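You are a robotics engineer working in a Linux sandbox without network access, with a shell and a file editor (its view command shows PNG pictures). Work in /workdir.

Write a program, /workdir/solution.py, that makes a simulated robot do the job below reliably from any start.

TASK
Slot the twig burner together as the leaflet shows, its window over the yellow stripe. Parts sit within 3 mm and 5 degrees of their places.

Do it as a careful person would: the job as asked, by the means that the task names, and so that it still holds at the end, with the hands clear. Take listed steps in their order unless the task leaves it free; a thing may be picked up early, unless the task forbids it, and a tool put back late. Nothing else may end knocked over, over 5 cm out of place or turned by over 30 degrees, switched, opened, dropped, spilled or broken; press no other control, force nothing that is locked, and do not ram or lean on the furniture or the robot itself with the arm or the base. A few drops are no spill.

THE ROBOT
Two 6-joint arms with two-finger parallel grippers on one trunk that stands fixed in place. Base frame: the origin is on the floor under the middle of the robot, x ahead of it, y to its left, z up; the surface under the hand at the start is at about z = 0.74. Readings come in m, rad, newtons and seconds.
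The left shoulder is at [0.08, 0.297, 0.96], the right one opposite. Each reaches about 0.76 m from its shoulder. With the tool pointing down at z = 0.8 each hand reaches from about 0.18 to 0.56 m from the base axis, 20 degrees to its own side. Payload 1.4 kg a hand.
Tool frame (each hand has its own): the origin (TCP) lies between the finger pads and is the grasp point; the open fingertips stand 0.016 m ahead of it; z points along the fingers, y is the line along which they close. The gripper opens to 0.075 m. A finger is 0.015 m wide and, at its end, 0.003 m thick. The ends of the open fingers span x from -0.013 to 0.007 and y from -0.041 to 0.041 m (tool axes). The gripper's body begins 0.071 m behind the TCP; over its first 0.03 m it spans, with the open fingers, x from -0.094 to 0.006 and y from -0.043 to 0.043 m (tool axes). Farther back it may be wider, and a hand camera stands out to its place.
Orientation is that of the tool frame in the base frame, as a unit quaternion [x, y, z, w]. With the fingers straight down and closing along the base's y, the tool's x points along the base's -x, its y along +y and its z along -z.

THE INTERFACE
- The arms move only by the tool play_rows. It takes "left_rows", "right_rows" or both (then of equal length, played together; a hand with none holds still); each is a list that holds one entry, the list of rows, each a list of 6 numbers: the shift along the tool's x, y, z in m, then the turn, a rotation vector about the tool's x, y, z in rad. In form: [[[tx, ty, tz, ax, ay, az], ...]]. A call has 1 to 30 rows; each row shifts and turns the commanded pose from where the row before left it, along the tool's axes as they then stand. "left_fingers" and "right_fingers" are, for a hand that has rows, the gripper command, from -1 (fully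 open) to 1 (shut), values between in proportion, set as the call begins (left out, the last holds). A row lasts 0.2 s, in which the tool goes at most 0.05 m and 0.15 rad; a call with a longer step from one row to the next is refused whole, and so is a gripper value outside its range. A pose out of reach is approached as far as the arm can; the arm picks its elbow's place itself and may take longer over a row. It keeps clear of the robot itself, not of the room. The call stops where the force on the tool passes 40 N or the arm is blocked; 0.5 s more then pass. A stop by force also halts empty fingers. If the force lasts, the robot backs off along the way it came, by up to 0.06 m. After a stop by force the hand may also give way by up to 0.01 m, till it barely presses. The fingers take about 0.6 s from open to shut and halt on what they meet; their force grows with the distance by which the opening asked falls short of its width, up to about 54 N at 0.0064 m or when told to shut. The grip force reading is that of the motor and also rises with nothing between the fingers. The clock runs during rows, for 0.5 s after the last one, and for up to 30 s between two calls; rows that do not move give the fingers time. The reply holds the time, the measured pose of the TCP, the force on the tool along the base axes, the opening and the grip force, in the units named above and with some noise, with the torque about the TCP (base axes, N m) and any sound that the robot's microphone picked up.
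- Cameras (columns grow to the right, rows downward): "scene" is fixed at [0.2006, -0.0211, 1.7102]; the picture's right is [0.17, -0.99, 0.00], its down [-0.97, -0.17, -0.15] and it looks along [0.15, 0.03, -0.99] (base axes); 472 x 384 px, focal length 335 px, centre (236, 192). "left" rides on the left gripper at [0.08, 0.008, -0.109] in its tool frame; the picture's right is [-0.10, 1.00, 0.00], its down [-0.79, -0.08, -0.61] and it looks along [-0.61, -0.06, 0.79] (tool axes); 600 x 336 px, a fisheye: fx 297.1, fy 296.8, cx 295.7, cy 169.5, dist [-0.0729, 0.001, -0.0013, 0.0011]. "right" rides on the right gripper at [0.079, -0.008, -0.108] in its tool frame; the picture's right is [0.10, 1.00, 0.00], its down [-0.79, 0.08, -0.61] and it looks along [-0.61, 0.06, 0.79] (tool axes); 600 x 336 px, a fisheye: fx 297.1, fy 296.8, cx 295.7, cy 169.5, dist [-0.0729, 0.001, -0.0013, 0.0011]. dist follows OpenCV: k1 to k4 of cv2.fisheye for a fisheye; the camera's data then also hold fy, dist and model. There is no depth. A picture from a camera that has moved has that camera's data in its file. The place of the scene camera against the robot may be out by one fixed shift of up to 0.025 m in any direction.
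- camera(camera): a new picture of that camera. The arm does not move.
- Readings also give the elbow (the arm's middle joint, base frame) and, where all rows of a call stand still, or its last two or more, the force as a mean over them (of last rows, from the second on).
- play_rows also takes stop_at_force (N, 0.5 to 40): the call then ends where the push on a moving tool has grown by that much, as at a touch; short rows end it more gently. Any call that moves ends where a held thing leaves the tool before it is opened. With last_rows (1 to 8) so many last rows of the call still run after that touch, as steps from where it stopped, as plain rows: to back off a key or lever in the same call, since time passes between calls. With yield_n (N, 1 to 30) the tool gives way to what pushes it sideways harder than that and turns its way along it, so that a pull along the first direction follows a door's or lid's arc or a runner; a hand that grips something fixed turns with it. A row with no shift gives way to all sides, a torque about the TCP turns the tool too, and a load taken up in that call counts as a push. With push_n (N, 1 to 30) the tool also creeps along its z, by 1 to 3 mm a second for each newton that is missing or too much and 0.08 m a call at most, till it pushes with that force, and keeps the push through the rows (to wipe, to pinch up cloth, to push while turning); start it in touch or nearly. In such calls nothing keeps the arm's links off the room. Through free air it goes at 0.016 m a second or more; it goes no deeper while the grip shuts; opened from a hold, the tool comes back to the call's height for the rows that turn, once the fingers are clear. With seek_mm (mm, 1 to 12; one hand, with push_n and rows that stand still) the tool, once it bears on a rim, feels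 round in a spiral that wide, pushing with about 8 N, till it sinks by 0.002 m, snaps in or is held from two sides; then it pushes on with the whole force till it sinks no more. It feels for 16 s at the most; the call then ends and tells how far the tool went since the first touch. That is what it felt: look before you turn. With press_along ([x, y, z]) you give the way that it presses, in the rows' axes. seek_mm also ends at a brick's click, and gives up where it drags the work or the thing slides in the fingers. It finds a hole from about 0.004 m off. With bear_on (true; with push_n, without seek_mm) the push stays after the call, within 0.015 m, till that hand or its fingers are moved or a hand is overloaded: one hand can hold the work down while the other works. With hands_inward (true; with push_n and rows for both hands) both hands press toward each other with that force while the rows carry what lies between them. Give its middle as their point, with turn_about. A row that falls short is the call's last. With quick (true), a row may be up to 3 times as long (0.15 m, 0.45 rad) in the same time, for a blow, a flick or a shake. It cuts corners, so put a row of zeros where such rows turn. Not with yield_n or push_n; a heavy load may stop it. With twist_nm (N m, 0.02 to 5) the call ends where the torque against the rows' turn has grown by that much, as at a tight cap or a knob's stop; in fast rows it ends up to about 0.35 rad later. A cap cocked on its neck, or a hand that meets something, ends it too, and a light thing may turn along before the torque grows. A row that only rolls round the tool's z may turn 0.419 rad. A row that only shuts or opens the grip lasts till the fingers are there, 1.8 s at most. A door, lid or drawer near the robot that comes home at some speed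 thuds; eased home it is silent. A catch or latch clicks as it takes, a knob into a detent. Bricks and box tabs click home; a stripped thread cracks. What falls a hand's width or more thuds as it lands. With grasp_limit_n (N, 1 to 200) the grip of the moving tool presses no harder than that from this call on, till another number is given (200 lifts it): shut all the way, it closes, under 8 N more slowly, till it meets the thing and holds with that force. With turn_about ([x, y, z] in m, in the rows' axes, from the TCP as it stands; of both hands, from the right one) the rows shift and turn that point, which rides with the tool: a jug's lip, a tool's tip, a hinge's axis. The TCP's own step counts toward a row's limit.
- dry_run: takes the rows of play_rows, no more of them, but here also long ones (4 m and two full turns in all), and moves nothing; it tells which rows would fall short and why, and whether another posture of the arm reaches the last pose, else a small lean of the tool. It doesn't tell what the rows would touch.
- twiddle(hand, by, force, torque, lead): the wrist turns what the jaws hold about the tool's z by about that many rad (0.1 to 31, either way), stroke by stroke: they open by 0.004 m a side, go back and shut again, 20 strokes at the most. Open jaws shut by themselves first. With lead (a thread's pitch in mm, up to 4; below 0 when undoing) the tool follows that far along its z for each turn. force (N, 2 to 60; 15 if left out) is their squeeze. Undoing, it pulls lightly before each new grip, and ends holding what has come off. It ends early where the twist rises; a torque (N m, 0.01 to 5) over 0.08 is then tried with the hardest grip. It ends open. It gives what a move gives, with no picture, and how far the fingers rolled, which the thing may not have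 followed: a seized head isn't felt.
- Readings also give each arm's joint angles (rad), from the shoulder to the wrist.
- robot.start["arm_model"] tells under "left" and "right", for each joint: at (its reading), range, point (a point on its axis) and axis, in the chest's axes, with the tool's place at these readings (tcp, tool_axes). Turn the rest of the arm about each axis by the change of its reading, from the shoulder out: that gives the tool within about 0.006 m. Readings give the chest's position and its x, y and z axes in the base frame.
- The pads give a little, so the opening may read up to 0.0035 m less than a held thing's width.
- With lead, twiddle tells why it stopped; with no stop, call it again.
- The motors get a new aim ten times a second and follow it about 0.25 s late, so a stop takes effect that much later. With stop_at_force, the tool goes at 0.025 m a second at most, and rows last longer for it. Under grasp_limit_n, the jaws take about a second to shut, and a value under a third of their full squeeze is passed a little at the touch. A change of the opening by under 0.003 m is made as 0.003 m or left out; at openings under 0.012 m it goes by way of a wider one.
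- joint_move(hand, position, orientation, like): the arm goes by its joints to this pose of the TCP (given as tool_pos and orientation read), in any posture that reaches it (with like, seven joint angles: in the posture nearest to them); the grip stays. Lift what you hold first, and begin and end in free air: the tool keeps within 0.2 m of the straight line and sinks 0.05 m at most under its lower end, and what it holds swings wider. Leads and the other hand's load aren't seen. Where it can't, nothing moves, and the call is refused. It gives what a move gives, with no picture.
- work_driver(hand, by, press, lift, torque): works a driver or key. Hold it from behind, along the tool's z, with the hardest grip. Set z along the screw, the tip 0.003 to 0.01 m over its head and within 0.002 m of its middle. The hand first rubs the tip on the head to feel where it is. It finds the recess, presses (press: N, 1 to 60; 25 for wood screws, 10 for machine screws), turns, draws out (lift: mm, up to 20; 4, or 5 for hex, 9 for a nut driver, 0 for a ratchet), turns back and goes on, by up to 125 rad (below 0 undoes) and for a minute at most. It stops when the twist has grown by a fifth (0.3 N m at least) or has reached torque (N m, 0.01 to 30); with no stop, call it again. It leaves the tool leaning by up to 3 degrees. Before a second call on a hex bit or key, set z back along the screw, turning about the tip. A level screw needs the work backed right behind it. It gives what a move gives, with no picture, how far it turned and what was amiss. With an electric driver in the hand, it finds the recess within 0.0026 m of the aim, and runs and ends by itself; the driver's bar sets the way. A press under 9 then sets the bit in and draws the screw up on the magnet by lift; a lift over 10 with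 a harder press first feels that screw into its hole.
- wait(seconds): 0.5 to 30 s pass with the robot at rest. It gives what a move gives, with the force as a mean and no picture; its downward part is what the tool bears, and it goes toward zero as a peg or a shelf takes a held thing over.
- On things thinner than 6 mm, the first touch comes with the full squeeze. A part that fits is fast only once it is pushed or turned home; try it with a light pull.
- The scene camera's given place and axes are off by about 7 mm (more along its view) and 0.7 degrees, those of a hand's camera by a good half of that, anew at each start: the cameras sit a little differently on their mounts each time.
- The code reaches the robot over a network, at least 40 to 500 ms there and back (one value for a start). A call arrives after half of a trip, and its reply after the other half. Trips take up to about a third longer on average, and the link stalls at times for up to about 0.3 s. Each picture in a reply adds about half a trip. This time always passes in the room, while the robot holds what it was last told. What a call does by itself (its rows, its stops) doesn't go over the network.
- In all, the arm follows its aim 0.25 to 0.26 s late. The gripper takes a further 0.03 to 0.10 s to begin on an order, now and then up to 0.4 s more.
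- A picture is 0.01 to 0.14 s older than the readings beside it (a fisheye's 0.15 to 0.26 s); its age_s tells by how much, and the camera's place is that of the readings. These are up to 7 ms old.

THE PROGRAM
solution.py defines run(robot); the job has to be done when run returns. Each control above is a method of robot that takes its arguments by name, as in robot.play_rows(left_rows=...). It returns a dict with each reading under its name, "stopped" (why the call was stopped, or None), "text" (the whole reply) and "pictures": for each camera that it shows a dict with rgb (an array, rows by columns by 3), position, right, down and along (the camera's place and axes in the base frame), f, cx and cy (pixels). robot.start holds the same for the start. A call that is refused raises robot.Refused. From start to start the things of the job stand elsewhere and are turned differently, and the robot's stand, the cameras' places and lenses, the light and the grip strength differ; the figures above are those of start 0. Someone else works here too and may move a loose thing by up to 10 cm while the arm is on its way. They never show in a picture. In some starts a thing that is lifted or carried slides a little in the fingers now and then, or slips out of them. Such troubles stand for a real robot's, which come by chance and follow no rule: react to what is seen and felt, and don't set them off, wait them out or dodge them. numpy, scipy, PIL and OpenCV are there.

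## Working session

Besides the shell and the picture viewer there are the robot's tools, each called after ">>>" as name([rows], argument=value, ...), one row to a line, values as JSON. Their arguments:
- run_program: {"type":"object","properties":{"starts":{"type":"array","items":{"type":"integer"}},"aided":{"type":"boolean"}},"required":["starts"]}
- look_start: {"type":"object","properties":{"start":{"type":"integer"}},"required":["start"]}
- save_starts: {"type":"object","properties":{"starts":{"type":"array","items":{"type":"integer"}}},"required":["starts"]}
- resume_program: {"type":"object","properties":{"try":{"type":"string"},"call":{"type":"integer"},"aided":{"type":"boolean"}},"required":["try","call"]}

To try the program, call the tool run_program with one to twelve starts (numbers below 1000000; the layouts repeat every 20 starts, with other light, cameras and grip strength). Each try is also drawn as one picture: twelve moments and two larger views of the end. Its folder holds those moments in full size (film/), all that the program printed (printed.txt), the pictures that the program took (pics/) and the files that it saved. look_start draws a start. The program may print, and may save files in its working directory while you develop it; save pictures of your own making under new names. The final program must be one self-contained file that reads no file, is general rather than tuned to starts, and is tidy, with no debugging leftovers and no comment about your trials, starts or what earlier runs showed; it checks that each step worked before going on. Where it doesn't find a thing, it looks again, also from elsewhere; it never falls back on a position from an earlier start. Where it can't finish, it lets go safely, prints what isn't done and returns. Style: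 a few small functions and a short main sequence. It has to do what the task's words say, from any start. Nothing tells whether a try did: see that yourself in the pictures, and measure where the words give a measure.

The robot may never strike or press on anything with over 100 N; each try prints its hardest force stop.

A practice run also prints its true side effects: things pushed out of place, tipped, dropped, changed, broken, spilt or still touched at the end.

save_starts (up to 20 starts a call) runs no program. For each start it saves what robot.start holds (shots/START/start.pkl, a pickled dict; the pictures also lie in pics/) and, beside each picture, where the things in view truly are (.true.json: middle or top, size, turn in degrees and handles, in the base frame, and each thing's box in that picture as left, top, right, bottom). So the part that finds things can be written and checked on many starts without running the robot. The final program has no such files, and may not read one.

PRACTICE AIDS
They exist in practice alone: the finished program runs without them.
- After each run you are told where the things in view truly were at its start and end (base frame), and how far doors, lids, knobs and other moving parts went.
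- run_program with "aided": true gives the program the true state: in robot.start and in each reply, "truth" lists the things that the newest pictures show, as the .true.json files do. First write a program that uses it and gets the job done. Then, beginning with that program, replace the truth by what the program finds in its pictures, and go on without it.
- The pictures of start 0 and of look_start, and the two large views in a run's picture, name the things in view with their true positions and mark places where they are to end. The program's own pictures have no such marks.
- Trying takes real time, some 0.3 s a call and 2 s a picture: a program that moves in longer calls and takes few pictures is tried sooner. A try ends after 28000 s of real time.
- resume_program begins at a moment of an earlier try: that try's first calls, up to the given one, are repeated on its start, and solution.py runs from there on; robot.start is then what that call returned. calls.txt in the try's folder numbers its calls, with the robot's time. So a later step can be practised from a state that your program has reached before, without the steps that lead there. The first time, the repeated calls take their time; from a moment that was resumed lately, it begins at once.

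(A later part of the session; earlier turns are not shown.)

View /workdir/view/t.png

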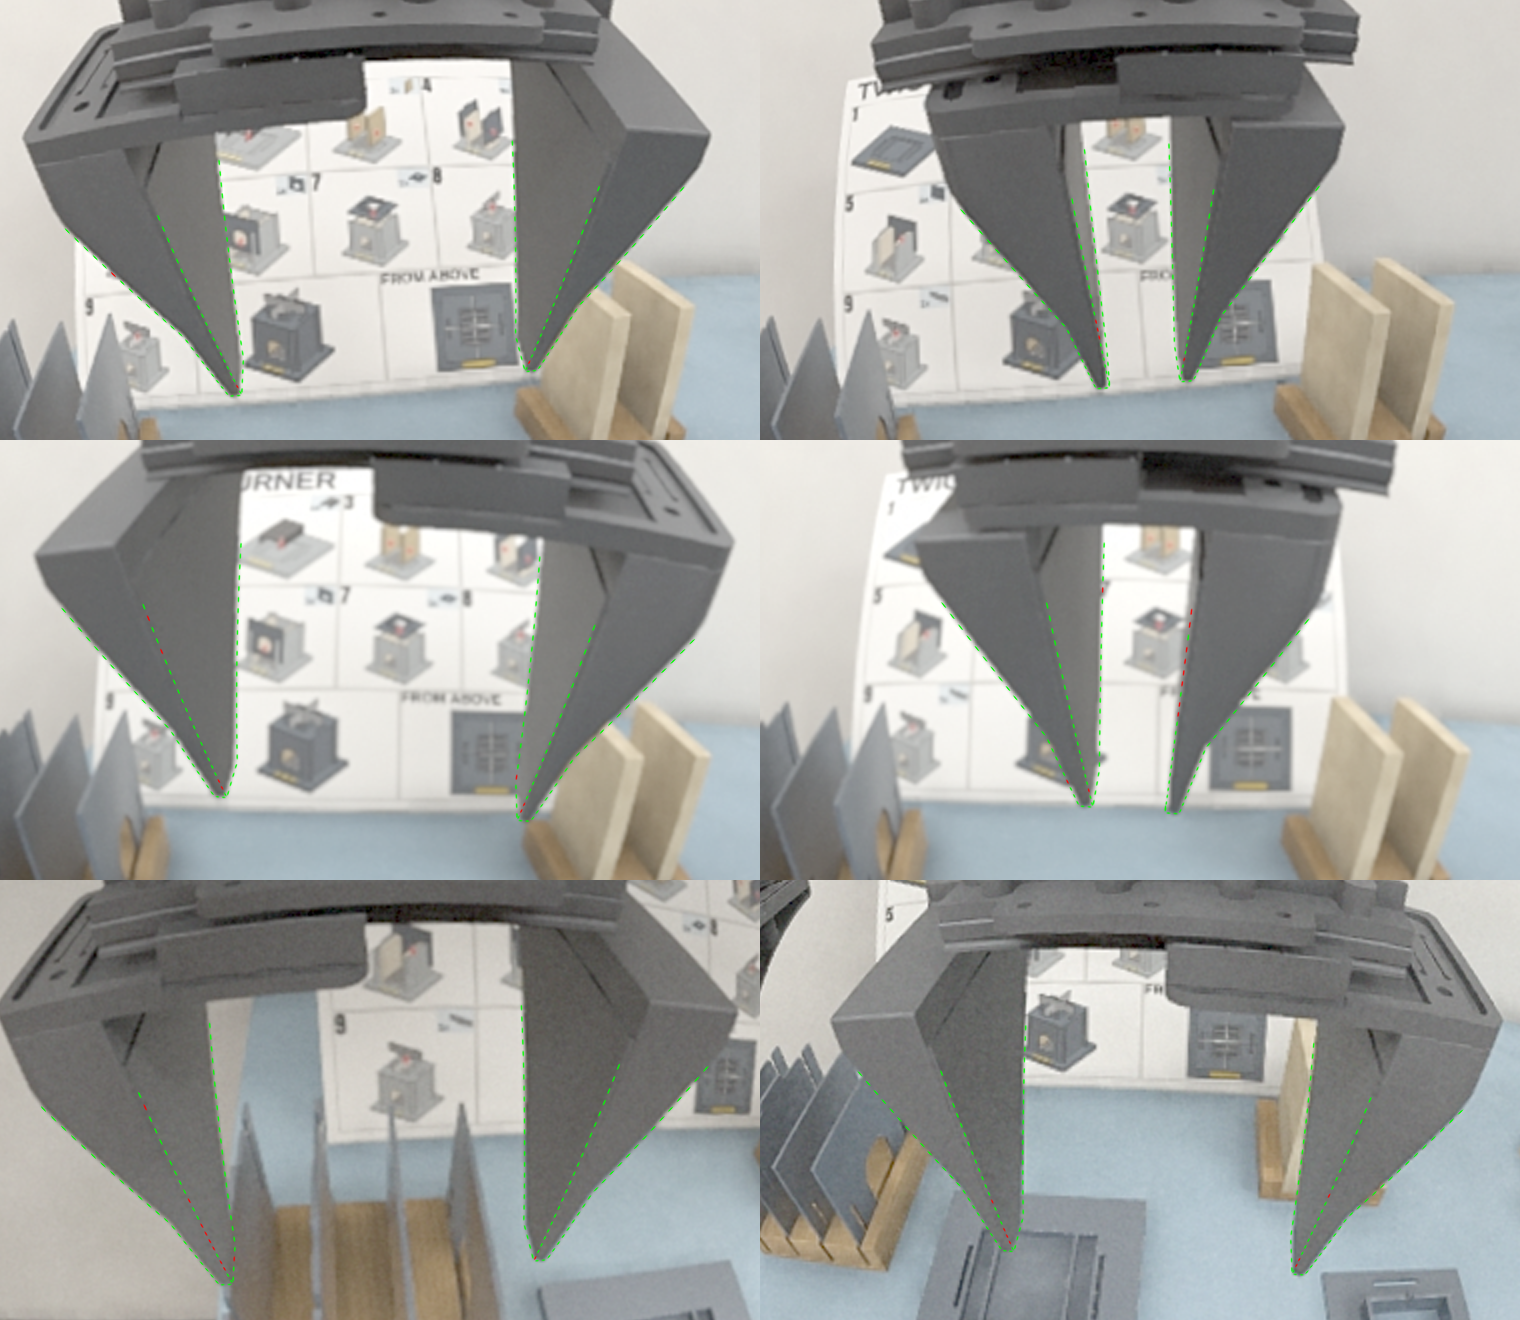

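```bash
cd /workdir && ls -la . src runs view | head -120 && cat src/00_head.py src/10_shape.py src/20_picture.py
```

```text
.:
total 248
drwxr-xr-x  8 agent agent   4096 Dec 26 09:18 .
drwxr-xr-x 22 root  root    4096 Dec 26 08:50 ..
-rw-r--r--  1 agent agent 157727 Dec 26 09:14 cal.pkl
-rw-r--r--  1 agent agent   3403 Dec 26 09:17 dev.py
-rw-r--r--  1 agent agent  15482 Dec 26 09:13 footfits.pkl
-rw-r--r--  1 agent agent   1108 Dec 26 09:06 geo0.py
-rw-r--r--  1 agent agent   3355 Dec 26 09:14 lib0.py
drwxr-xr-x  2 agent agent   4096 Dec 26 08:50 pics
drwxr-xr-x  9 agent agent   4096 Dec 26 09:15 runs
drwxr-xr-x 22 agent agent   4096 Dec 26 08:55 shots
-rw-r--r--  1 agent agent   4470 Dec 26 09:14 solution.py
drwxr-xr-x  2 agent agent   4096 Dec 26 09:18 src
drwxr-xr-x  3 agent agent   4096 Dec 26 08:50 start0
-rw-r--r--  1 agent agent   1276 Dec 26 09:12 t1.py
-rw-r--r--  1 agent agent    325 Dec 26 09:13 t2.py
-rw-r--r--  1 agent agent   1025 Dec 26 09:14 t3.py
-rw-r--r--  1 agent agent   1555 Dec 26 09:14 t4.py
-rw-r--r--  1 agent agent   3490 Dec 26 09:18 t5.py
drwxr-xr-x  2 agent agent   4096 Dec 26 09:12 view
-rw-r--r--  1 agent agent    474 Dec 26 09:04 zoom.py

runs:
total 36
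drwxr-xr-x 9 agent agent 4096 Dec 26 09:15 .
drwxr-xr-x 8 agent agent 4096 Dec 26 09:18 ..
drwxr-xr-x 4 agent agent 4096 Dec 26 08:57 002_start0
drwxr-xr-x 4 agent agent 4096 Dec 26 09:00 003_start0
drwxr-xr-x 4 agent agent 4096 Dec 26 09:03 004_start0
drwxr-xr-x 4 agent agent 4096 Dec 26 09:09 005_start0
drwxr-xr-x 4 agent agent 4096 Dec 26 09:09 005_start25
drwxr-xr-x 4 agent agent 4096 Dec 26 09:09 005_start8
drwxr-xr-x 4 agent agent 4096 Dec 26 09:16 006_start8

src:
total 28
drwxr-xr-x 2 agent agent 4096 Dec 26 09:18 .
drwxr-xr-x 8 agent agent 4096 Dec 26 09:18 ..
-rw-r--r-- 1 agent agent 1256 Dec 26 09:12 00_head.py
-rw-r--r-- 1 agent agent 4116 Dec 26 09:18 10_shape.py
-rw-r--r-- 1 agent agent 6700 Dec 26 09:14 20_picture.py

view:
total 30132
drwxr-xr-x 2 agent agent    4096 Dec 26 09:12 .
drwxr-xr-x 8 agent agent    4096 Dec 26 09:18 ..
-rw-r--r-- 1 agent agent 2899606 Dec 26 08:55 all0.png
-rw-r--r-- 1 agent agent 2874414 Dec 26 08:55 all1.png
-rw-r--r-- 1 agent agent 3624612 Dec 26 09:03 c0.png
-rw-r--r-- 1 agent agent 3831179 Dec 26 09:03 c1.png
-rw-r--r-- 1 agent agent  685826 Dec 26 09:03 c2.png
-rw-r--r-- 1 agent agent 3142384 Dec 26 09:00 leaf.png
-rw-r--r-- 1 agent agent 2884813 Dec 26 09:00 leaf2.png
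-rw-r--r-- 1 agent agent 2096822 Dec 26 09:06 r.png
-rw-r--r-- 1 agent agent 2271752 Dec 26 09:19 t.png
-rw-r--r-- 1 agent agent 3057845 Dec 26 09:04 z0.png
-rw-r--r-- 1 agent agent 3457180 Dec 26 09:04 z1.png
import cv2
import numpy as np
from scipy.ndimage import gaussian_filter1d, map_coordinates
from scipy.spatial import ConvexHull
from scipy.spatial.transform import Rotation

MM, DEG = 1e-3, np.pi / 180
X, Y, Z = np.eye(3)


# ---------------------------------------------------------------- poses

def pose(shift=(0, 0, 0), turn=(0, 0, 0)):
    """A 4 x 4 pose from a shift and a rotation vector or matrix."""
    turn = np.asarray(turn, float)
    result = np.eye(4)
    result[:3, :3] = turn if turn.ndim == 2 else cv2.Rodrigues(turn)[0]
    result[:3, 3] = shift
    return result


def inverse(a):
    return pose(-a[:3, :3].T @ a[:3, 3], a[:3, :3].T)


def carry(a, points):
    return points @ a[:3, :3].T + a[:3, 3]


def step_of(a):
    """The shift and the rotation vector of a pose, as six numbers."""
    return np.r_[a[:3, 3], Rotation.from_matrix(a[:3, :3]).as_rotvec()]


def stepped(a, step):
    return a @ pose(step[:3], step[3:])


def adjoint(a):
    """Takes a small step in the frame `a` to the same motion in the frame that `a` is given in."""
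    turn = a[:3, :3]
    return np.block([[turn, np.cross(a[:3, 3], turn.T).T], [np.zeros((3, 3)), turn]])


def unit(v):
    return v / (np.linalg.norm(v, axis=-1, keepdims=True) + 1e-12)


# ---------------------------------------------------------------- shapes (mm)

def rectangle(u0, u1, v0, v1):
    return [(u0, v0), (u1, v0), (u1, v1), (u0, v1)]


def mirrored(half):
    """A symmetric outline from its right half, given from the bottom up."""
    return list(half) + [(-u, v) for u, v in half[::-1]]


def prism(outline, low, high, axes='xyz', holes=()):
    """The faces of an outline with holes that is drawn out along the last of the axes."""
    basis = np.array([np.eye(3)['xyz'.index(a)] for a in axes])
    loops = [np.array(outline, float)] + [np.array(hole[::-1], float) for hole in holes]
    below, above = ([np.c_[loop, np.full(len(loop), w)] @ basis for loop in loops] for w in (low, high))
    faces = [above, [loop[::-1] for loop in below]]
    for a, b in zip(below, above):
        faces += [[np.array([a[i - 1], a[i], b[i], b[i - 1]])] for i in range(len(a))]
    return faces if np.linalg.det(basis) > 0 else [[loop[::-1] for loop in face] for face in faces]


def block(x0, x1, y0, y1, z0, z1):
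    return prism(rectangle(x0, x1, y0, y1), z0, z1)


def hull(points):
    points = np.array(points, float)
    mesh = ConvexHull(points)
    corners = points[mesh.simplices]
    outward = np.sum(np.cross(corners[:, 1] - corners[:, 0], corners[:, 2] - corners[:, 0]) * mesh.equations[:, :3], 1)
    return [[c if o > 0 else c[::-1]] for c, o in zip(corners, outward)]


class Shape:
    """Flat faces, which hide what lies behind them, and short pieces of their edges, which are looked for."""

    def __init__(self, faces, plain=(), piece=7):
        loops = [(i, loop * MM) for i, face in enumerate(list(faces) + list(plain)) for loop in face]
        self.a = np.vstack([loop for _, loop in loops])
        self.b = np.vstack([np.roll(loop, -1, 0) for _, loop in loops])
        self.face = np.concatenate([np.full(len(loop), i) for i, loop in loops])
        self.first = np.flatnonzero(np.diff(self.face, prepend=-1))
        self.normal = unit(np.add.reduceat(np.cross(self.a, self.b), self.first))
        self.middle = (self.a.min(0) + self.a.max(0)) / 2
        self.radius = np.linalg.norm(self.a - self.middle, axis=1).max()
        gap = np.abs(self.a[:, None] - self.b).sum(2) + np.abs(self.b[:, None] - self.a).sum(2)
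        self.beside = np.where(gap.min(1) < 1e-7, self.face[gap.argmin(1)], -1)
        length = np.linalg.norm(self.b - self.a, axis=1) / MM
        flat = (np.sum(self.normal[self.face] * self.normal[self.beside], 1) > 0.97) & (self.beside >= 0)
        wanted = (self.face < len(faces)) & (self.face > self.beside) & (length > 1.5) & ~flat
        count = np.where(wanted, np.ceil(length / piece), 0).astype(int)
        self.edge = np.repeat(np.arange(len(count)), count)
        self.share = np.concatenate([(np.arange(n) + 0.5) / max(n, 1) for n in count])
        along = (self.b - self.a)[self.edge]
        self.point = self.a[self.edge] + along * self.share[:, None]
        self.reach = along / count[self.edge, None] / 2

    def hides(self, eye, points):
        """Which of the points lie behind this shape, seen from the eye (all in its own frame)."""
        hidden = np.zeros(len(points), bool)
        rays = points - eye
        near = np.linalg.norm(np.cross(unit(rays), self.middle - eye), axis=1) < self.radius
        height = np.sum((eye - self.a[self.first]) * self.normal, 1)
        front = height > 0
        if not near.any() or not front.any():
            return hidden
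        rays, use = rays[near], front[self.face]
        depth = -height[front] / np.minimum(rays @ self.normal[front].T, -1e-12)
        ahead = depth < 1 - 0.4 * MM / np.linalg.norm(rays, axis=1, keepdims=True)
        a, b = self.a[use] - eye, self.b[use] - eye
        across = np.cross(rays, (0.31, 0.52, 0.79))
        above_a, above_b = across @ a.T > 0, across @ b.T > 0
        crossing = (above_a != above_b) & ((rays @ np.cross(a, b).T > 0) == above_a)
        starts = np.flatnonzero(np.diff(self.face[use], prepend=-1))
        hidden[near] = (np.logical_xor.reduceat(crossing, starts, axis=1) & ahead).any(1)
        return hidden


# ---------------------------------------------------------------- pictures

class Picture:
    """A picture with its lens."""

    def __init__(self, data):
        self.data = data
        axes = Rotation.from_matrix(np.array([data['right'], data['down'], data['along']]).T).as_matrix()
        self.given = pose(data['position'], axes)
        self.rgb = np.asarray(data['rgb'], np.float32)
        self.height, self.width = self.rgb.shape[:2]
        red, green, blue = np.moveaxis(255 * (self.rgb / 255) ** 2.2, 2, 0)
        tint = cv2.GaussianBlur(np.dstack([red - blue, red + blue - 2 * green]), (0, 0), 0.7)
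        self.tones = np.dstack([(red + green + blue) / 3, tint[..., 0] * 0.7, tint[..., 1] * 0.3])

    def project(self, points):
        """Pixels of points that are given in the camera's frame."""
        d, flat = self.data, points[..., :2]
        if 'dist' not in d:
            return flat / np.maximum(points[..., 2:], 1e-3) * d['f'] + (d['cx'], d['cy'])
        radius = np.linalg.norm(flat, axis=-1, keepdims=True) + 1e-12
        angle = np.arctan2(radius, points[..., 2:])
        bent = angle * np.polyval(np.r_[d['dist'][::-1], 1], np.minimum(angle, 1.5) ** 2)
        return flat / radius * bent * (d['f'], d['fy']) + (d['cx'], d['cy'])

    def shows(self, pixels, border=3):
        u, v = pixels[..., 0], pixels[..., 1]
        inside = (u > border) & (v > border) & (u < self.width - 1 - border) & (v < self.height - 1 - border)
        if 'dist' in self.data:
            inside &= np.hypot(u - self.data['cx'], v - self.data['cy']) < 296 - border
        return inside

    def read(self, image, pixels):
        flat = pixels.reshape(len(pixels), -1, 2).astype(np.float32)
        values = cv2.remap(image, flat, None, cv2.INTER_LINEAR, borderMode=cv2.BORDER_REPLICATE)
        return values.reshape(pixels.shape[:-1] + image.shape[2:])


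class Edges:
    """The edge pieces of a shape that a picture should show, and the steps of tone found across each."""

    def __init__(self, picture, shape, place, others):
        """`place` is the shape's pose in the camera's frame; `others` lists shapes with such poses."""
        eye = inverse(place)[:3, 3]
        sight = unit(eye - shape.point)
        faces = np.c_[shape.face[shape.edge], shape.beside[shape.edge]]
        facing = np.where(faces >= 0, np.sum(shape.normal[faces] * sight[:, None], 2), -1)
        points = carry(place, shape.point)
        pixel = picture.project(points)
        along = picture.project(carry(place, shape.point + shape.reach)) - pixel
        keep = np.flatnonzero((facing.max(1) > 0.02) & picture.shows(pixel) & (np.linalg.norm(along, axis=1) > 1))
        for other, other_place in others:
            back = inverse(other_place)
            keep = keep[~other.hides(back[:3, 3], carry(back, points[keep]))]
        self.picture, self.index, self.pixel, self.along = picture, keep, pixel[keep], along[keep]
        self.across = unit(self.along) @ np.array([[0, 1], [-1, 0]])
        moved = [picture.project(points[keep] + 1e-5 * axis) for axis in place[:3, :3].T]
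        slope = np.stack([np.sum((m - self.pixel) * self.across, 1) / 1e-5 for m in moved], 1)
        self.slope = np.c_[slope, np.cross(shape.point[keep], slope)]

    def search(self, span, most=6):
        """Finds the strongest steps within `span` pixels of each piece."""
        offsets = np.arange(-np.ceil(span) - 3, np.ceil(span) + 3.1, 0.5)
        grid = (self.pixel[:, None, None] + offsets[:, None, None] * self.across[:, None, None]
                + np.linspace(-0.8, 0.8, 5)[:, None] * self.along[:, None, None])
        profile = self.picture.read(self.picture.tones, grid).mean(2)
        change = 2 * gaussian_filter1d(profile, 1.2, axis=1, order=1)
        size = np.linalg.norm(change, axis=2) * self.picture.shows(grid[:, :, 2], 1)
        level = 2.2 * gaussian_filter1d(profile[..., 0], 3, axis=1)[:, 1:-1] + 6
        before, here, after = size[:, :-2], size[:, 1:-1], size[:, 2:]
        peaks = np.where((here > before) & (here >= after) & (before > 0) & (after > 0), here / level, 0)
        spot = offsets[1:-1] + 0.25 * (before - after) / np.minimum(before - 2 * here + after, -1e-9)
        order = np.argsort(-peaks, axis=1)[:, :most]
        self.size = np.take_along_axis(peaks, order, 1)
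        self.offset = np.where(self.size > 0, np.take_along_axis(spot, order, 1), 1e3)
        self.worth = self.size ** 3 / (self.size ** 3 + 0.02 ** 3)
        self.worth *= np.sqrt(self.size / (self.size.max(1, keepdims=True) + 1e-9))

    def weights(self, steps, blur):
        miss = self.offset - (steps @ self.slope.T)[..., None]
        return miss, self.worth * np.exp(-0.5 * np.minimum((miss / blur) ** 2, 50))

    def match(self, spread, rng):
        """The step of the shape, drawn from the covariance `spread`, that best lays its edges on the picture's."""
        wide = np.sqrt(np.sum(self.slope @ spread * self.slope, 1))
        span = np.clip(3 * np.percentile(wide, 80), 3, 45)
        self.search(span, int(4 + span / 4))
        root = np.linalg.cholesky(spread + 1e-14 * np.eye(6))
        prior = np.linalg.inv(root @ root.T)
        blur = np.clip(span / 10, 0.8, 2.5)
        line = np.arange(-span - 3, span + 3, 0.5)
        table = np.log1p(4 * np.sum(self.worth[:, None] * np.exp(-0.5 * ((self.offset[:, None] - line[:, None]) / blur) ** 2), 2))
        draws = rng.normal(size=(int(300 * span), 6))
        cell = np.clip((draws @ (self.slope @ root).T - line[0]) * 2 + 0.5, 0, len(line) - 1).astype(int)
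        rough = table[np.arange(len(table)), cell].sum(1) / 4 - 0.5 * np.sum(draws ** 2, 1)
        steps = np.vstack([np.zeros(6), draws[np.argsort(-rough)[:30]] @ root.T])
        for blur in np.r_[np.geomspace(blur, 0.6, 7), 0.6, 0.6]:
            miss, near = self.weights(steps, blur)
            share = near / (near.sum(2, keepdims=True) + 0.15)
            firm = np.einsum('hn,ni,nj->hij', share.sum(2), self.slope, self.slope, optimize=True) / (2 * blur) ** 2
            pull = np.sum(share * miss, 2) @ self.slope / (2 * blur) ** 2 - steps @ prior
            steps = steps + np.linalg.solve(firm + prior, pull[..., None])[..., 0]
        miss, near = self.weights(steps, 0.6)
        score = np.log1p(4 * near.sum(2)).sum(1) / 4 - 0.5 * np.sum(steps @ prior * steps, 1)
        best = score.argmax()
        self.step, self.firm = steps[best], firm[best]
        self.share = near[best] / (near[best].sum(1, keepdims=True) + 0.15)
        self.quality = self.share.sum(1).mean()
        apart = np.sqrt(np.mean(((steps - self.step) @ self.slope.T) ** 2, 1)) > 1
        self.lead = score[best] - score[apart].max(initial=-np.inf)
```

```bash
cd /workdir && cat dev.py zoom.py lib0.py t1.py t5.py; cat solution.py | head -150
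```

```text
import pickle,sys,glob,os,time,json
def load(*names):
    for n in names: exec(compile(open(f'/workdir/src/{n}.py').read(),n,'exec'),globals())
load('00_head','10_shape','20_picture')
from zoom import *
np.set_printoptions(linewidth=200,precision=2,suppress=True)
def pic_of(r): return Picture(list(r['pictures'].values())[0])
def draw(pic,items,s=3,box=None,g=0.7,flip=True):
    """items: list of (Edges,color)"""
    im=(255*(pic.rgb[:,:,::-1]/255.)**g).astype(np.uint8)
    im=cv2.resize(im,None,fx=s,fy=s,interpolation=cv2.INTER_CUBIC)
    for e,col in items:
        for k,(p,a) in enumerate(zip(e.pixel,e.along)):
            c=col if not hasattr(e,'share') or e.share[k].sum()>0.4 else (0,0,255)
            A=((p-0.4*a+0.5)*s-0.5)*16;B=((p+0.4*a+0.5)*s-0.5)*16
            cv2.line(im,tuple(int(v) for v in A),tuple(int(v) for v in B),c,1,cv2.LINE_AA,4)
    if box is not None:
        x,y,w,h=box; im=cv2.copyMakeBorder(im,300*s,300*s,300*s,300*s,0); x=int(x-w/2+300)*s;y=int(y-h/2+300)*s
        im=im[y:y+h*s,x:x+w*s]
    return np.ascontiguousarray(im[::-1,::-1]) if flip and 'dist' in pic.data else im
rng=np.random.default_rng(0)
def fit_one(pic,shape,place,sig=(8e-3,0.04),others=(),n=3,cov=None):
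    spread=np.diag([sig[0]**2]*3+[sig[1]**2]*3)
    A=adjoint(inverse(place))
    cam=np.diag([(sig[0]*0.7)**2]*3+[(sig[1]*.5)**2]*3)
    spread=spread*0.5+A@cam@A.T if cov is None else cov
    for k in range(n):
        e=Edges(pic,shape,place,[(shape,place)]+list(others))
        if len(e.index)<8: return place,None
        e.match(spread,rng); place=stepped(place,e.step)
        if k==0: lead=e.lead
        spread=np.linalg.inv(e.firm/60+np.linalg.inv(spread))
    e.lead=lead
    return place,e
def shape_fit(make,par,free,obs,it=4):
    """obs: list of [pic,place,others]; refines shape parameters and places"""
    for _ in range(it):
        S=make(par);D=[]
        for f in free:
            S2=make({**par,f:par[f]+0.01}); 
            D.append(((S2.a[S.edge]*(1-S.share[:,None])+S2.b[S.edge]*S.share[:,None])-S.point)/0.01)
        H=np.eye(len(free))/4**2;b=np.zeros(len(free));res=[]
        for o in obs:
            o[1],e=fit_one(o[0],S,o[1],(1e-3,0.005),o[2],2)
            if e is None: continue
            e.search(4,5); miss,near=e.weights(e.step,1.2 if _<it-2 else 0.7); sh=near/(near.sum(1,keepdims=True)+0.15)
            w=sh.sum(1); r=(sh*miss).sum(1)/(w+1e-9)
            Jp=np.stack([np.sum(d[e.index]*e.slope[:,:3],1) for d in D],1); Jc=e.slope
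            Hc=np.linalg.inv(Jc.T*w@Jc+np.diag([1e4]*3+[400]*3)); X_=Jp.T*w@Jc
            H+=Jp.T*w@Jp-X_@Hc@X_.T; b+=Jp.T@(w*r)-X_@Hc@(Jc.T@(w*r)); res.append(np.sqrt((w*r*r).sum()/w.sum()))
        d=np.linalg.solve(H,b)
        for f,x in zip(free,d): par[f]+=x
    sd=np.sqrt(np.diag(np.linalg.inv(H)))
    print(' '.join(f'{f}={par[f]:.2f}({s:.2f})' for f,s in zip(free,sd)),'rms',np.mean(res).round(2))
    return par
def ray(pic,uv):
    d=pic.data; m=(np.array(uv,float)-(d['cx'],d['cy']))/(d['f'],d.get('fy',d['f'])); r=np.linalg.norm(m)
    if 'dist' not in d: return unit(np.r_[m,1])
    t=r
    for _ in range(20): t=r/np.polyval(np.r_[d['dist'][::-1],1],t*t)
    return np.r_[m/r*np.sin(t),np.cos(t)]
def hit(pic,C,uv,n,c):
    v=C[:3,:3]@ray(pic,uv); o=C[:3,3]; return o+v*(c-o@n)/(v@n)
def tool_of(r,side): return pose(r[side+'_tool_pos'],Rotation.from_quat(r[side+'_orientation']).as_matrix())
import cv2,numpy as np
def up(im,g=0.7): return (255*(im[::-1,::-1,::-1]/255.)**g).astype(np.uint8)
def crop(im,x,y,w,h,s=4):
    im=cv2.copyMakeBorder(im,300,300,300,300,cv2.BORDER_CONSTANT)
    return cv2.resize(im[300+y-h//2:300+y+h//2,300+x-w//2:300+x+w//2],None,fx=s,fy=s,interpolation=cv2.INTER_CUBIC)
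def grid(P,n,name):
    P=list(P)
    while len(P)%n: P.append(np.zeros_like(P[0]))
    cv2.imwrite(name,np.vstack([np.hstack(P[i:i+n]) for i in range(0,len(P),n)]))
import numpy as np, cv2, pickle, time
from scipy.spatial.transform import Rotation as Rot
DOWN = np.array([[-1.,0,0],[0,1,0],[0,0,-1]])
def rz(a): return Rot.from_euler('z',a).as_matrix()
def ry(a): return Rot.from_euler('y',a).as_matrix()
def rx(a): return Rot.from_euler('x',a).as_matrix()
def ori(yaw=0,pitch=0,roll=0):
    return rz(np.radians(yaw))@ry(-np.radians(pitch))@rx(np.radians(roll))@DOWN
class Arm:
    def __init__(s,robot,side):
        s.robot,s.side=robot,side; s.take(robot.start); s.cp,s.cR=s.p.copy(),s.R.copy()
    def take(s,r):
        s.r=r; s.p=np.array(r[s.side+'_tool_pos']); s.R=Rot.from_quat(r[s.side+'_orientation']).as_matrix()
    def rows(s,p,R,step=0.04,turn=0.12):
        rv=Rot.from_matrix(s.cR.T@R).as_rotvec()
        n=max(1,int(np.ceil(max(np.linalg.norm(p-s.cp)/step,np.linalg.norm(rv)/turn))))
        out=[];Rk=s.cR.copy();dR=Rot.from_rotvec(rv/n).as_matrix()
        for k in range(n):
            out.append(list(map(float,Rk.T@(p-s.cp)/n))+list(map(float,rv/n))); Rk=Rk@dR
        return out
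    def go(s,p,R=None,fingers=None,step=0.04,hold=0,**kw):
        p=np.array(p,float); R=s.cR if R is None else R
        rows=s.rows(p,R,step)+[[0.]*6]*hold
        for i in range(0,len(rows),30):
            a={s.side+'_rows':[rows[i:i+30]]}
            if fingers is not None: a[s.side+'_fingers']=fingers
            r=s.robot.play_rows(**a,**kw); s.take(r)
            if r['stopped']: print('STOP',r['stopped']); break
        s.cp,s.cR=p,R
        if 'reach' in r['text'] or r['stopped']: print(s.side,'t',r['time_s'],'err mm',np.round((s.p-p)*1e3,1),'deg',np.round(np.degrees(Rot.from_matrix(s.R@R.T).as_rotvec()),2),'F',r[s.side+'_contact_force'],'w',r[s.side+'_width'],list(r['pictures']))
        return r
class Kin:
    def __init__(s,start,side):
        m=start['arm_model'][side]; k=[0,1,3,4,5,6]
        s.at=np.array(m['at'])[k]; s.rng=np.array(m['range'])[k]; s.pt=np.array(m['point'])[k]+start['chest position']
        s.ax=np.array(m['axis'])[k]; s.ax/=np.linalg.norm(s.ax,axis=1)[:,None]
        s.tcp=np.array(m['tcp'])+start['chest position']; s.R0=Rot.from_matrix(np.array(m['tool_axes']).T).as_matrix()
    def fk(s,q):
        R=np.eye(3);t=np.zeros(3);P=[];A=[]
        for i in range(6):
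            P.append(R@s.pt[i]+t);A.append(R@s.ax[i])
            Ri=cv2.Rodrigues(s.ax[i]*(q[i]-s.at[i]))[0]
            t=t+R@(s.pt[i]-Ri@s.pt[i]);R=R@Ri
        p=R@s.tcp+t;P=np.array(P);A=np.array(A)
        return p,R@s.R0,np.vstack([np.cross(A,p-P).T,A.T]),P
    def ik(s,p,R,q=None):
        q=s.at.copy() if q is None else q.copy()
        for _ in range(60):
            p1,R1,J,_=s.fk(q); e=np.r_[p-p1,cv2.Rodrigues(R@R1.T)[0].ravel()]
            if np.abs(e).max()<1e-5: return q,float(np.minimum(q-s.rng[:,0],s.rng[:,1]-q).min())
            d=np.linalg.solve(J.T@J+1e-5*np.eye(6),J.T@e); q=q+d*min(1,0.3/np.abs(d).max())
        return q,-1.
CAMP={'left':np.array([0.08,0.008,-0.109]),'right':np.array([0.079,-0.008,-0.108])}
def view_pose(side,target,yaw,pitch,dist,off=14,roll=0):
    R=ori(yaw,pitch,roll); a=np.radians(37.6-off)
    d=np.array([-np.sin(a),0,np.cos(a)])
    return np.array(target)-R@(CAMP[side]+d*dist),R
def truth_of(r):
    T={}
    t=r['truth']
    t=t['things'] if isinstance(t,dict) else t
    for x in t: T.setdefault(x['name'],[]).append(x)
    return T
from dev import *
def foot(p):
    h=[rectangle(-p['px'],p['px'],-p['g'],p['g'])]
    for s in (1,-1):
        h+=[rectangle(-p['lx'],p['lx'],*sorted((s*p['l0'],s*p['l1']))),rectangle(-p['sx'],p['sx'],*sorted((s*p['s0'],s*p['s1'])))]
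    stripe=[[np.c_[rectangle(p['y0'],p['y1'],-p['yw'],p['yw']),np.full(4,12.05)]]]
    return Shape(prism(rectangle(-75,75,-75,75),0,12,holes=h)+stripe,block(-44,44,-44,44,0,p['fl']))
par=dict(px=41.5,g=26.5,lx=41.5,l0=29,l1=43,sx=25.5,s0=46.2,s1=49.8,y0=-71,y1=-61,yw=30,fl=5)
obs=[];out=[]
if __name__=='__main__':
  for s,c in ((0,(.375,.075)),(8,(.425,.075)),(25,(.425,.075))):
    st,steps,log=pickle.load(open(f'runs/005_start{s}/log.pkl','rb'))
    for i,r in enumerate(log):
        pic=pic_of(r); W=pose((*c,.74)); t=time.time()
        place,e=fit_one(pic,foot(par),inverse(pic.given)@W)
        C=W@inverse(place); d=step_of(inverse(pic.given)@C)
        if i%4==0: print(s,i,d[:3]*1e3,d[3:]/DEG,len(e.index),round(e.quality,2),round(e.lead,1),round(time.time()-t,2))
        obs.append([pic,place,[]])
        if i%8==3: out.append(draw(pic,[(e,(0,255,0))],2,(*e.pixel.mean(0),300,230)))
  grid(out,3,'view/t.png')
  shape_fit(foot,par,[k for k in par if k!='fl'],obs)
  pickle.dump([o[1] for o in obs],open('footfits.pkl','wb'))
from dev import *
def finger(p,w):
    F=[];Pl=[]
    near=lambda z:p['xa']+(17-z)*p['na']/100
    far=lambda z:p['xb']-(17-z)*p['fa']/100
    for s in (1,-1):
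        def ring(z,t,t2): return np.array([(near(z),s*(w/2+p['g0']+p['gn']*(17-z)/100),z),(near(z),s*(w/2+t),z),(far(z),s*(w/2+t2),z),(far(z),s*(w/2+p['g0']+p['gf']*(17-z)/100),z)])
        R=[ring(p['zt'],p['t0'],2),ring(p['z1'],p['t1'],3.5),ring(-50,p['t2'],8)]
        f=[[R[0]]]+[[np.array([a[i],a[i-1],b[i-1],b[i]])] for a,b in zip(R,R[1:]) for i in range(4)]
        F+=f if s>0 else [[l[::-1] for l in x] for x in f]
    return F
def grip(p,w):
    F=finger(p,w)
    S=Shape(F,block(-94,6,-43,43,-101,-71)+block(-20,12,-w/2+4,w/2+18,-76,-64),piece=3)
    k=~((np.abs(S.a[S.edge,2]+.05)<1e-6)&(np.abs(S.b[S.edge,2]+.05)<1e-6))
    for n in ('edge','share','point','reach'): setattr(S,n,getattr(S,n)[k])
    return S
par=dict(xa=2.5,xb=-6.5,zt=17,na=11,fa=72,t0=2.2,t1=4.2,z1=-8,t2=16.5,g0=0,gn=0,gf=0)
if __name__=='__main__':
  S=grip(par,75)
  st,log=pickle.load(open('runs/006_start8/log.pkl','rb'))
  groups=[]
  for side in ('left','right'):
    groups.append([(pic_of(r),r['pose'][side+'_width']*1e3,inverse(pic_of(r).given)@tool_of(r['pose'],side)) for r in log if side in r['pictures'] and r['tag']!='other' and r['pose'][side+'_width']>0.015])
  for i in range(20):
    if i==8: continue
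    d=pickle.load(open(f'shots/{i}/start.pkl','rb'))
    for side in ('left','right'):
        pic=Picture(d['pictures'][side]); groups.append([(pic,d[side+'_width']*1e3,inverse(pic.given)@tool_of(d,side))])
  free=list(par)
  steps=[np.zeros(6) for g in groups]
  for it in range(9):
    H=np.eye(len(free))/4**2;b=np.zeros(len(free));out=[];keep=[]
    for gi,g in enumerate(groups):
        nom=g[0][2]; A=adjoint(inverse(nom)); cov=A@np.diag([.003**2]*3+[(.3*DEG)**2]*3)@A.T
        if it in(0,2,4):
            pl,e=fit_one(g[0][0],grip(par,g[0][1]),nom,cov=cov); steps[gi]=step_of(inverse(nom)@pl)
        pl=stepped(nom,steps[gi]); Jc=[];Jp=[];W=[];Rr=[]
        for pic,w,_ in g:
            S=grip(par,w); e=Edges(pic,S,pl,[(S,pl)]); e.search(4,4)
            miss,near=e.weights(np.zeros(6),1.5 if it<4 else .8); sh=near/(near.sum(1,keepdims=True)+0.15); e.share=sh
            ww=sh.sum(1); W.append(ww); Rr.append((sh*miss).sum(1)/(ww+1e-9)); Jc.append(e.slope)
            D=[]
            for f in free:
                S2=grip({**par,f:par[f]+0.01},w); D.append(((S2.a[S.edge]*(1-S.share[:,None])+S2.b[S.edge]*S.share[:,None])-S.point)/0.01)
            Jp.append(np.stack([np.sum(d[e.index]*e.slope[:,:3],1) for d in D],1))
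            if len(out)<6 and (w<20 or w>70): out.append(draw(pic,[(e,(0,255,0))],2,(300,220,380,220),0.5))
        Jc,Jp,w,r=np.vstack(Jc),np.vstack(Jp),np.concatenate(W),np.concatenate(Rr)
        pr=np.linalg.inv(cov); Hc=np.linalg.inv(Jc.T*w@Jc+pr); X_=Jp.T*w@Jc; bc=Jc.T@(w*r)-pr@steps[gi]
        H+=Jp.T*w@Jp-X_@Hc@X_.T; b+=Jp.T@(w*r)-X_@Hc@bc; keep.append((Hc,bc,X_,np.sqrt((w*r*r).sum()/w.sum()),w.mean()))
    d=np.linalg.solve(H,b)
    for f,x in zip(free,d): par[f]+=x
    for gi,(Hc,bc,X_,*_) in enumerate(keep): steps[gi]+=Hc@(bc-X_.T@d)
    print(' '.join(f'{f}={par[f]:.2f}({s:.2f})' for f,s in zip(free,np.sqrt(np.diag(np.linalg.inv(H))))),np.mean([k[3:] for k in keep],0))
  M=np.array([step_of(g[0][2]@inverse(stepped(g[0][2],s))) for g,s in zip(groups,steps)])
  print(M.mean(0)*1e3,M.std(0)*1e3,M[:2]*1e3,np.sqrt(np.diag(keep[5][0]))*1e3)
  grid(out,2,'view/t.png')
import numpy as np, cv2, pickle, time
from scipy.spatial.transform import Rotation as Rot
DOWN = np.array([[-1.,0,0],[0,1,0],[0,0,-1]])
def rz(a): return Rot.from_euler('z',a).as_matrix()
def ry(a): return Rot.from_euler('y',a).as_matrix()
def rx(a): return Rot.from_euler('x',a).as_matrix()
def ori(yaw=0,pitch=0,roll=0):
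    return rz(np.radians(yaw))@ry(-np.radians(pitch))@rx(np.radians(roll))@DOWN
class Arm:
    def __init__(s,robot,side):
        s.robot,s.side=robot,side; s.take(robot.start); s.cp,s.cR=s.p.copy(),s.R.copy()
    def take(s,r):
        s.r=r; s.p=np.array(r[s.side+'_tool_pos']); s.R=Rot.from_quat(r[s.side+'_orientation']).as_matrix()
    def rows(s,p,R,step=0.04,turn=0.12):
        rv=Rot.from_matrix(s.cR.T@R).as_rotvec()
        n=max(1,int(np.ceil(max(np.linalg.norm(p-s.cp)/step,np.linalg.norm(rv)/turn))))
        out=[];Rk=s.cR.copy();dR=Rot.from_rotvec(rv/n).as_matrix()
        for k in range(n):
            out.append(list(map(float,Rk.T@(p-s.cp)/n))+list(map(float,rv/n))); Rk=Rk@dR
        return out
    def go(s,p,R=None,fingers=None,step=0.04,hold=0,**kw):
        p=np.array(p,float); R=s.cR if R is None else R
        rows=s.rows(p,R,step)+[[0.]*6]*hold
        for i in range(0,len(rows),30):
            a={s.side+'_rows':[rows[i:i+30]]}
            if fingers is not None: a[s.side+'_fingers']=fingers
            r=s.robot.play_rows(**a,**kw); s.take(r)
            if r['stopped']: print('STOP',r['stopped']); break
        s.cp,s.cR=p,R
        if 'reach' in r['text'] or r['stopped']: print(s.side,'t',r['time_s'],'err mm',np.round((s.p-p)*1e3,1),'deg',np.round(np.degrees(Rot.from_matrix(s.R@R.T).as_rotvec()),2),'F',r[s.side+'_contact_force'],'w',r[s.side+'_width'],list(r['pictures']))
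        return r
class Kin:
    def __init__(s,start,side):
        m=start['arm_model'][side]; k=[0,1,3,4,5,6]
        s.at=np.array(m['at'])[k]; s.rng=np.array(m['range'])[k]; s.pt=np.array(m['point'])[k]+start['chest position']
        s.ax=np.array(m['axis'])[k]; s.ax/=np.linalg.norm(s.ax,axis=1)[:,None]
        s.tcp=np.array(m['tcp'])+start['chest position']; s.R0=Rot.from_matrix(np.array(m['tool_axes']).T).as_matrix()
    def fk(s,q):
        R=np.eye(3);t=np.zeros(3);P=[];A=[]
        for i in range(6):
            P.append(R@s.pt[i]+t);A.append(R@s.ax[i])
            Ri=cv2.Rodrigues(s.ax[i]*(q[i]-s.at[i]))[0]
            t=t+R@(s.pt[i]-Ri@s.pt[i]);R=R@Ri
        p=R@s.tcp+t;P=np.array(P);A=np.array(A)
        return p,R@s.R0,np.vstack([np.cross(A,p-P).T,A.T]),P
    def ik(s,p,R,q=None):
        q=s.at.copy() if q is None else q.copy()
        for _ in range(60):
            p1,R1,J,_=s.fk(q); e=np.r_[p-p1,cv2.Rodrigues(R@R1.T)[0].ravel()]
            if np.abs(e).max()<1e-5: return q,float(np.minimum(q-s.rng[:,0],s.rng[:,1]-q).min())
            d=np.linalg.solve(J.T@J+1e-5*np.eye(6),J.T@e); q=q+d*min(1,0.3/np.abs(d).max())
        return q,-1.
CAMP={'left':np.array([0.08,0.008,-0.109]),'right':np.array([0.079,-0.008,-0.108])}
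def view_pose(side,target,yaw,pitch,dist,off=14,roll=0):
    R=ori(yaw,pitch,roll); a=np.radians(37.6-off)
    d=np.array([-np.sin(a),0,np.cos(a)])
    return np.array(target)-R@(CAMP[side]+d*dist),R
def truth_of(r):
    T={}
    t=r['truth']
    t=t['things'] if isinstance(t,dict) else t
    for x in t: T.setdefault(x['name'],[]).append(x)
    return T
def run(robot):
    L,R=Arm(robot,'left'),Arm(robot,'right')
    K={'left':Kin(robot.start,'left'),'right':Kin(robot.start,'right')}
    T=truth_of(robot.start)
    f=np.array(T['burner foot plate'][0]['centre'])
    log=[]
    def snap(A,tag):
        r=robot.camera(camera=A.side); r['pose']=last[0]; r['tag']=tag; log.append(r)
    last=[None]
    R.go([0.3,-0.35,0.96],ori(0))
    for A,B,s in ((L,R,1),(R,L,-1)):
        A.go([0.36,0.05,0.96],ori(0,30))
        for g in (-1,-0.5,0,0.5,0.8,1):
            last[0]=A.go([0.36,0.05,0.93],ori(0,25),fingers=g,hold=5); snap(A,'own')
        last[0]=A.go(f+[0.0,0,0.06],ori(-20*s,10),fingers=-0.3,hold=5); snap(A,'low')
        for yaw,pitch,d in ((90,35,0.25),(70,30,0.25),(45,35,0.27)):
            p,Rr=view_pose(B.side,f+[0,0,0.06],yaw*s,pitch,d,12)
            if K[B.side].ik(p,Rr)[1]<0.05: print('no',yaw); continue
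            last[0]=B.go(p,Rr,hold=3); snap(B,'other')
        B.go([0.3,-0.35*s,0.96],ori(0))
        A.go([0.36,0.05,0.96],ori(0,30),fingers=-1)
        A.go([0.3,0.35*s,0.96],ori(0))
    pickle.dump((robot.start,log),open('log.pkl','wb'))
```

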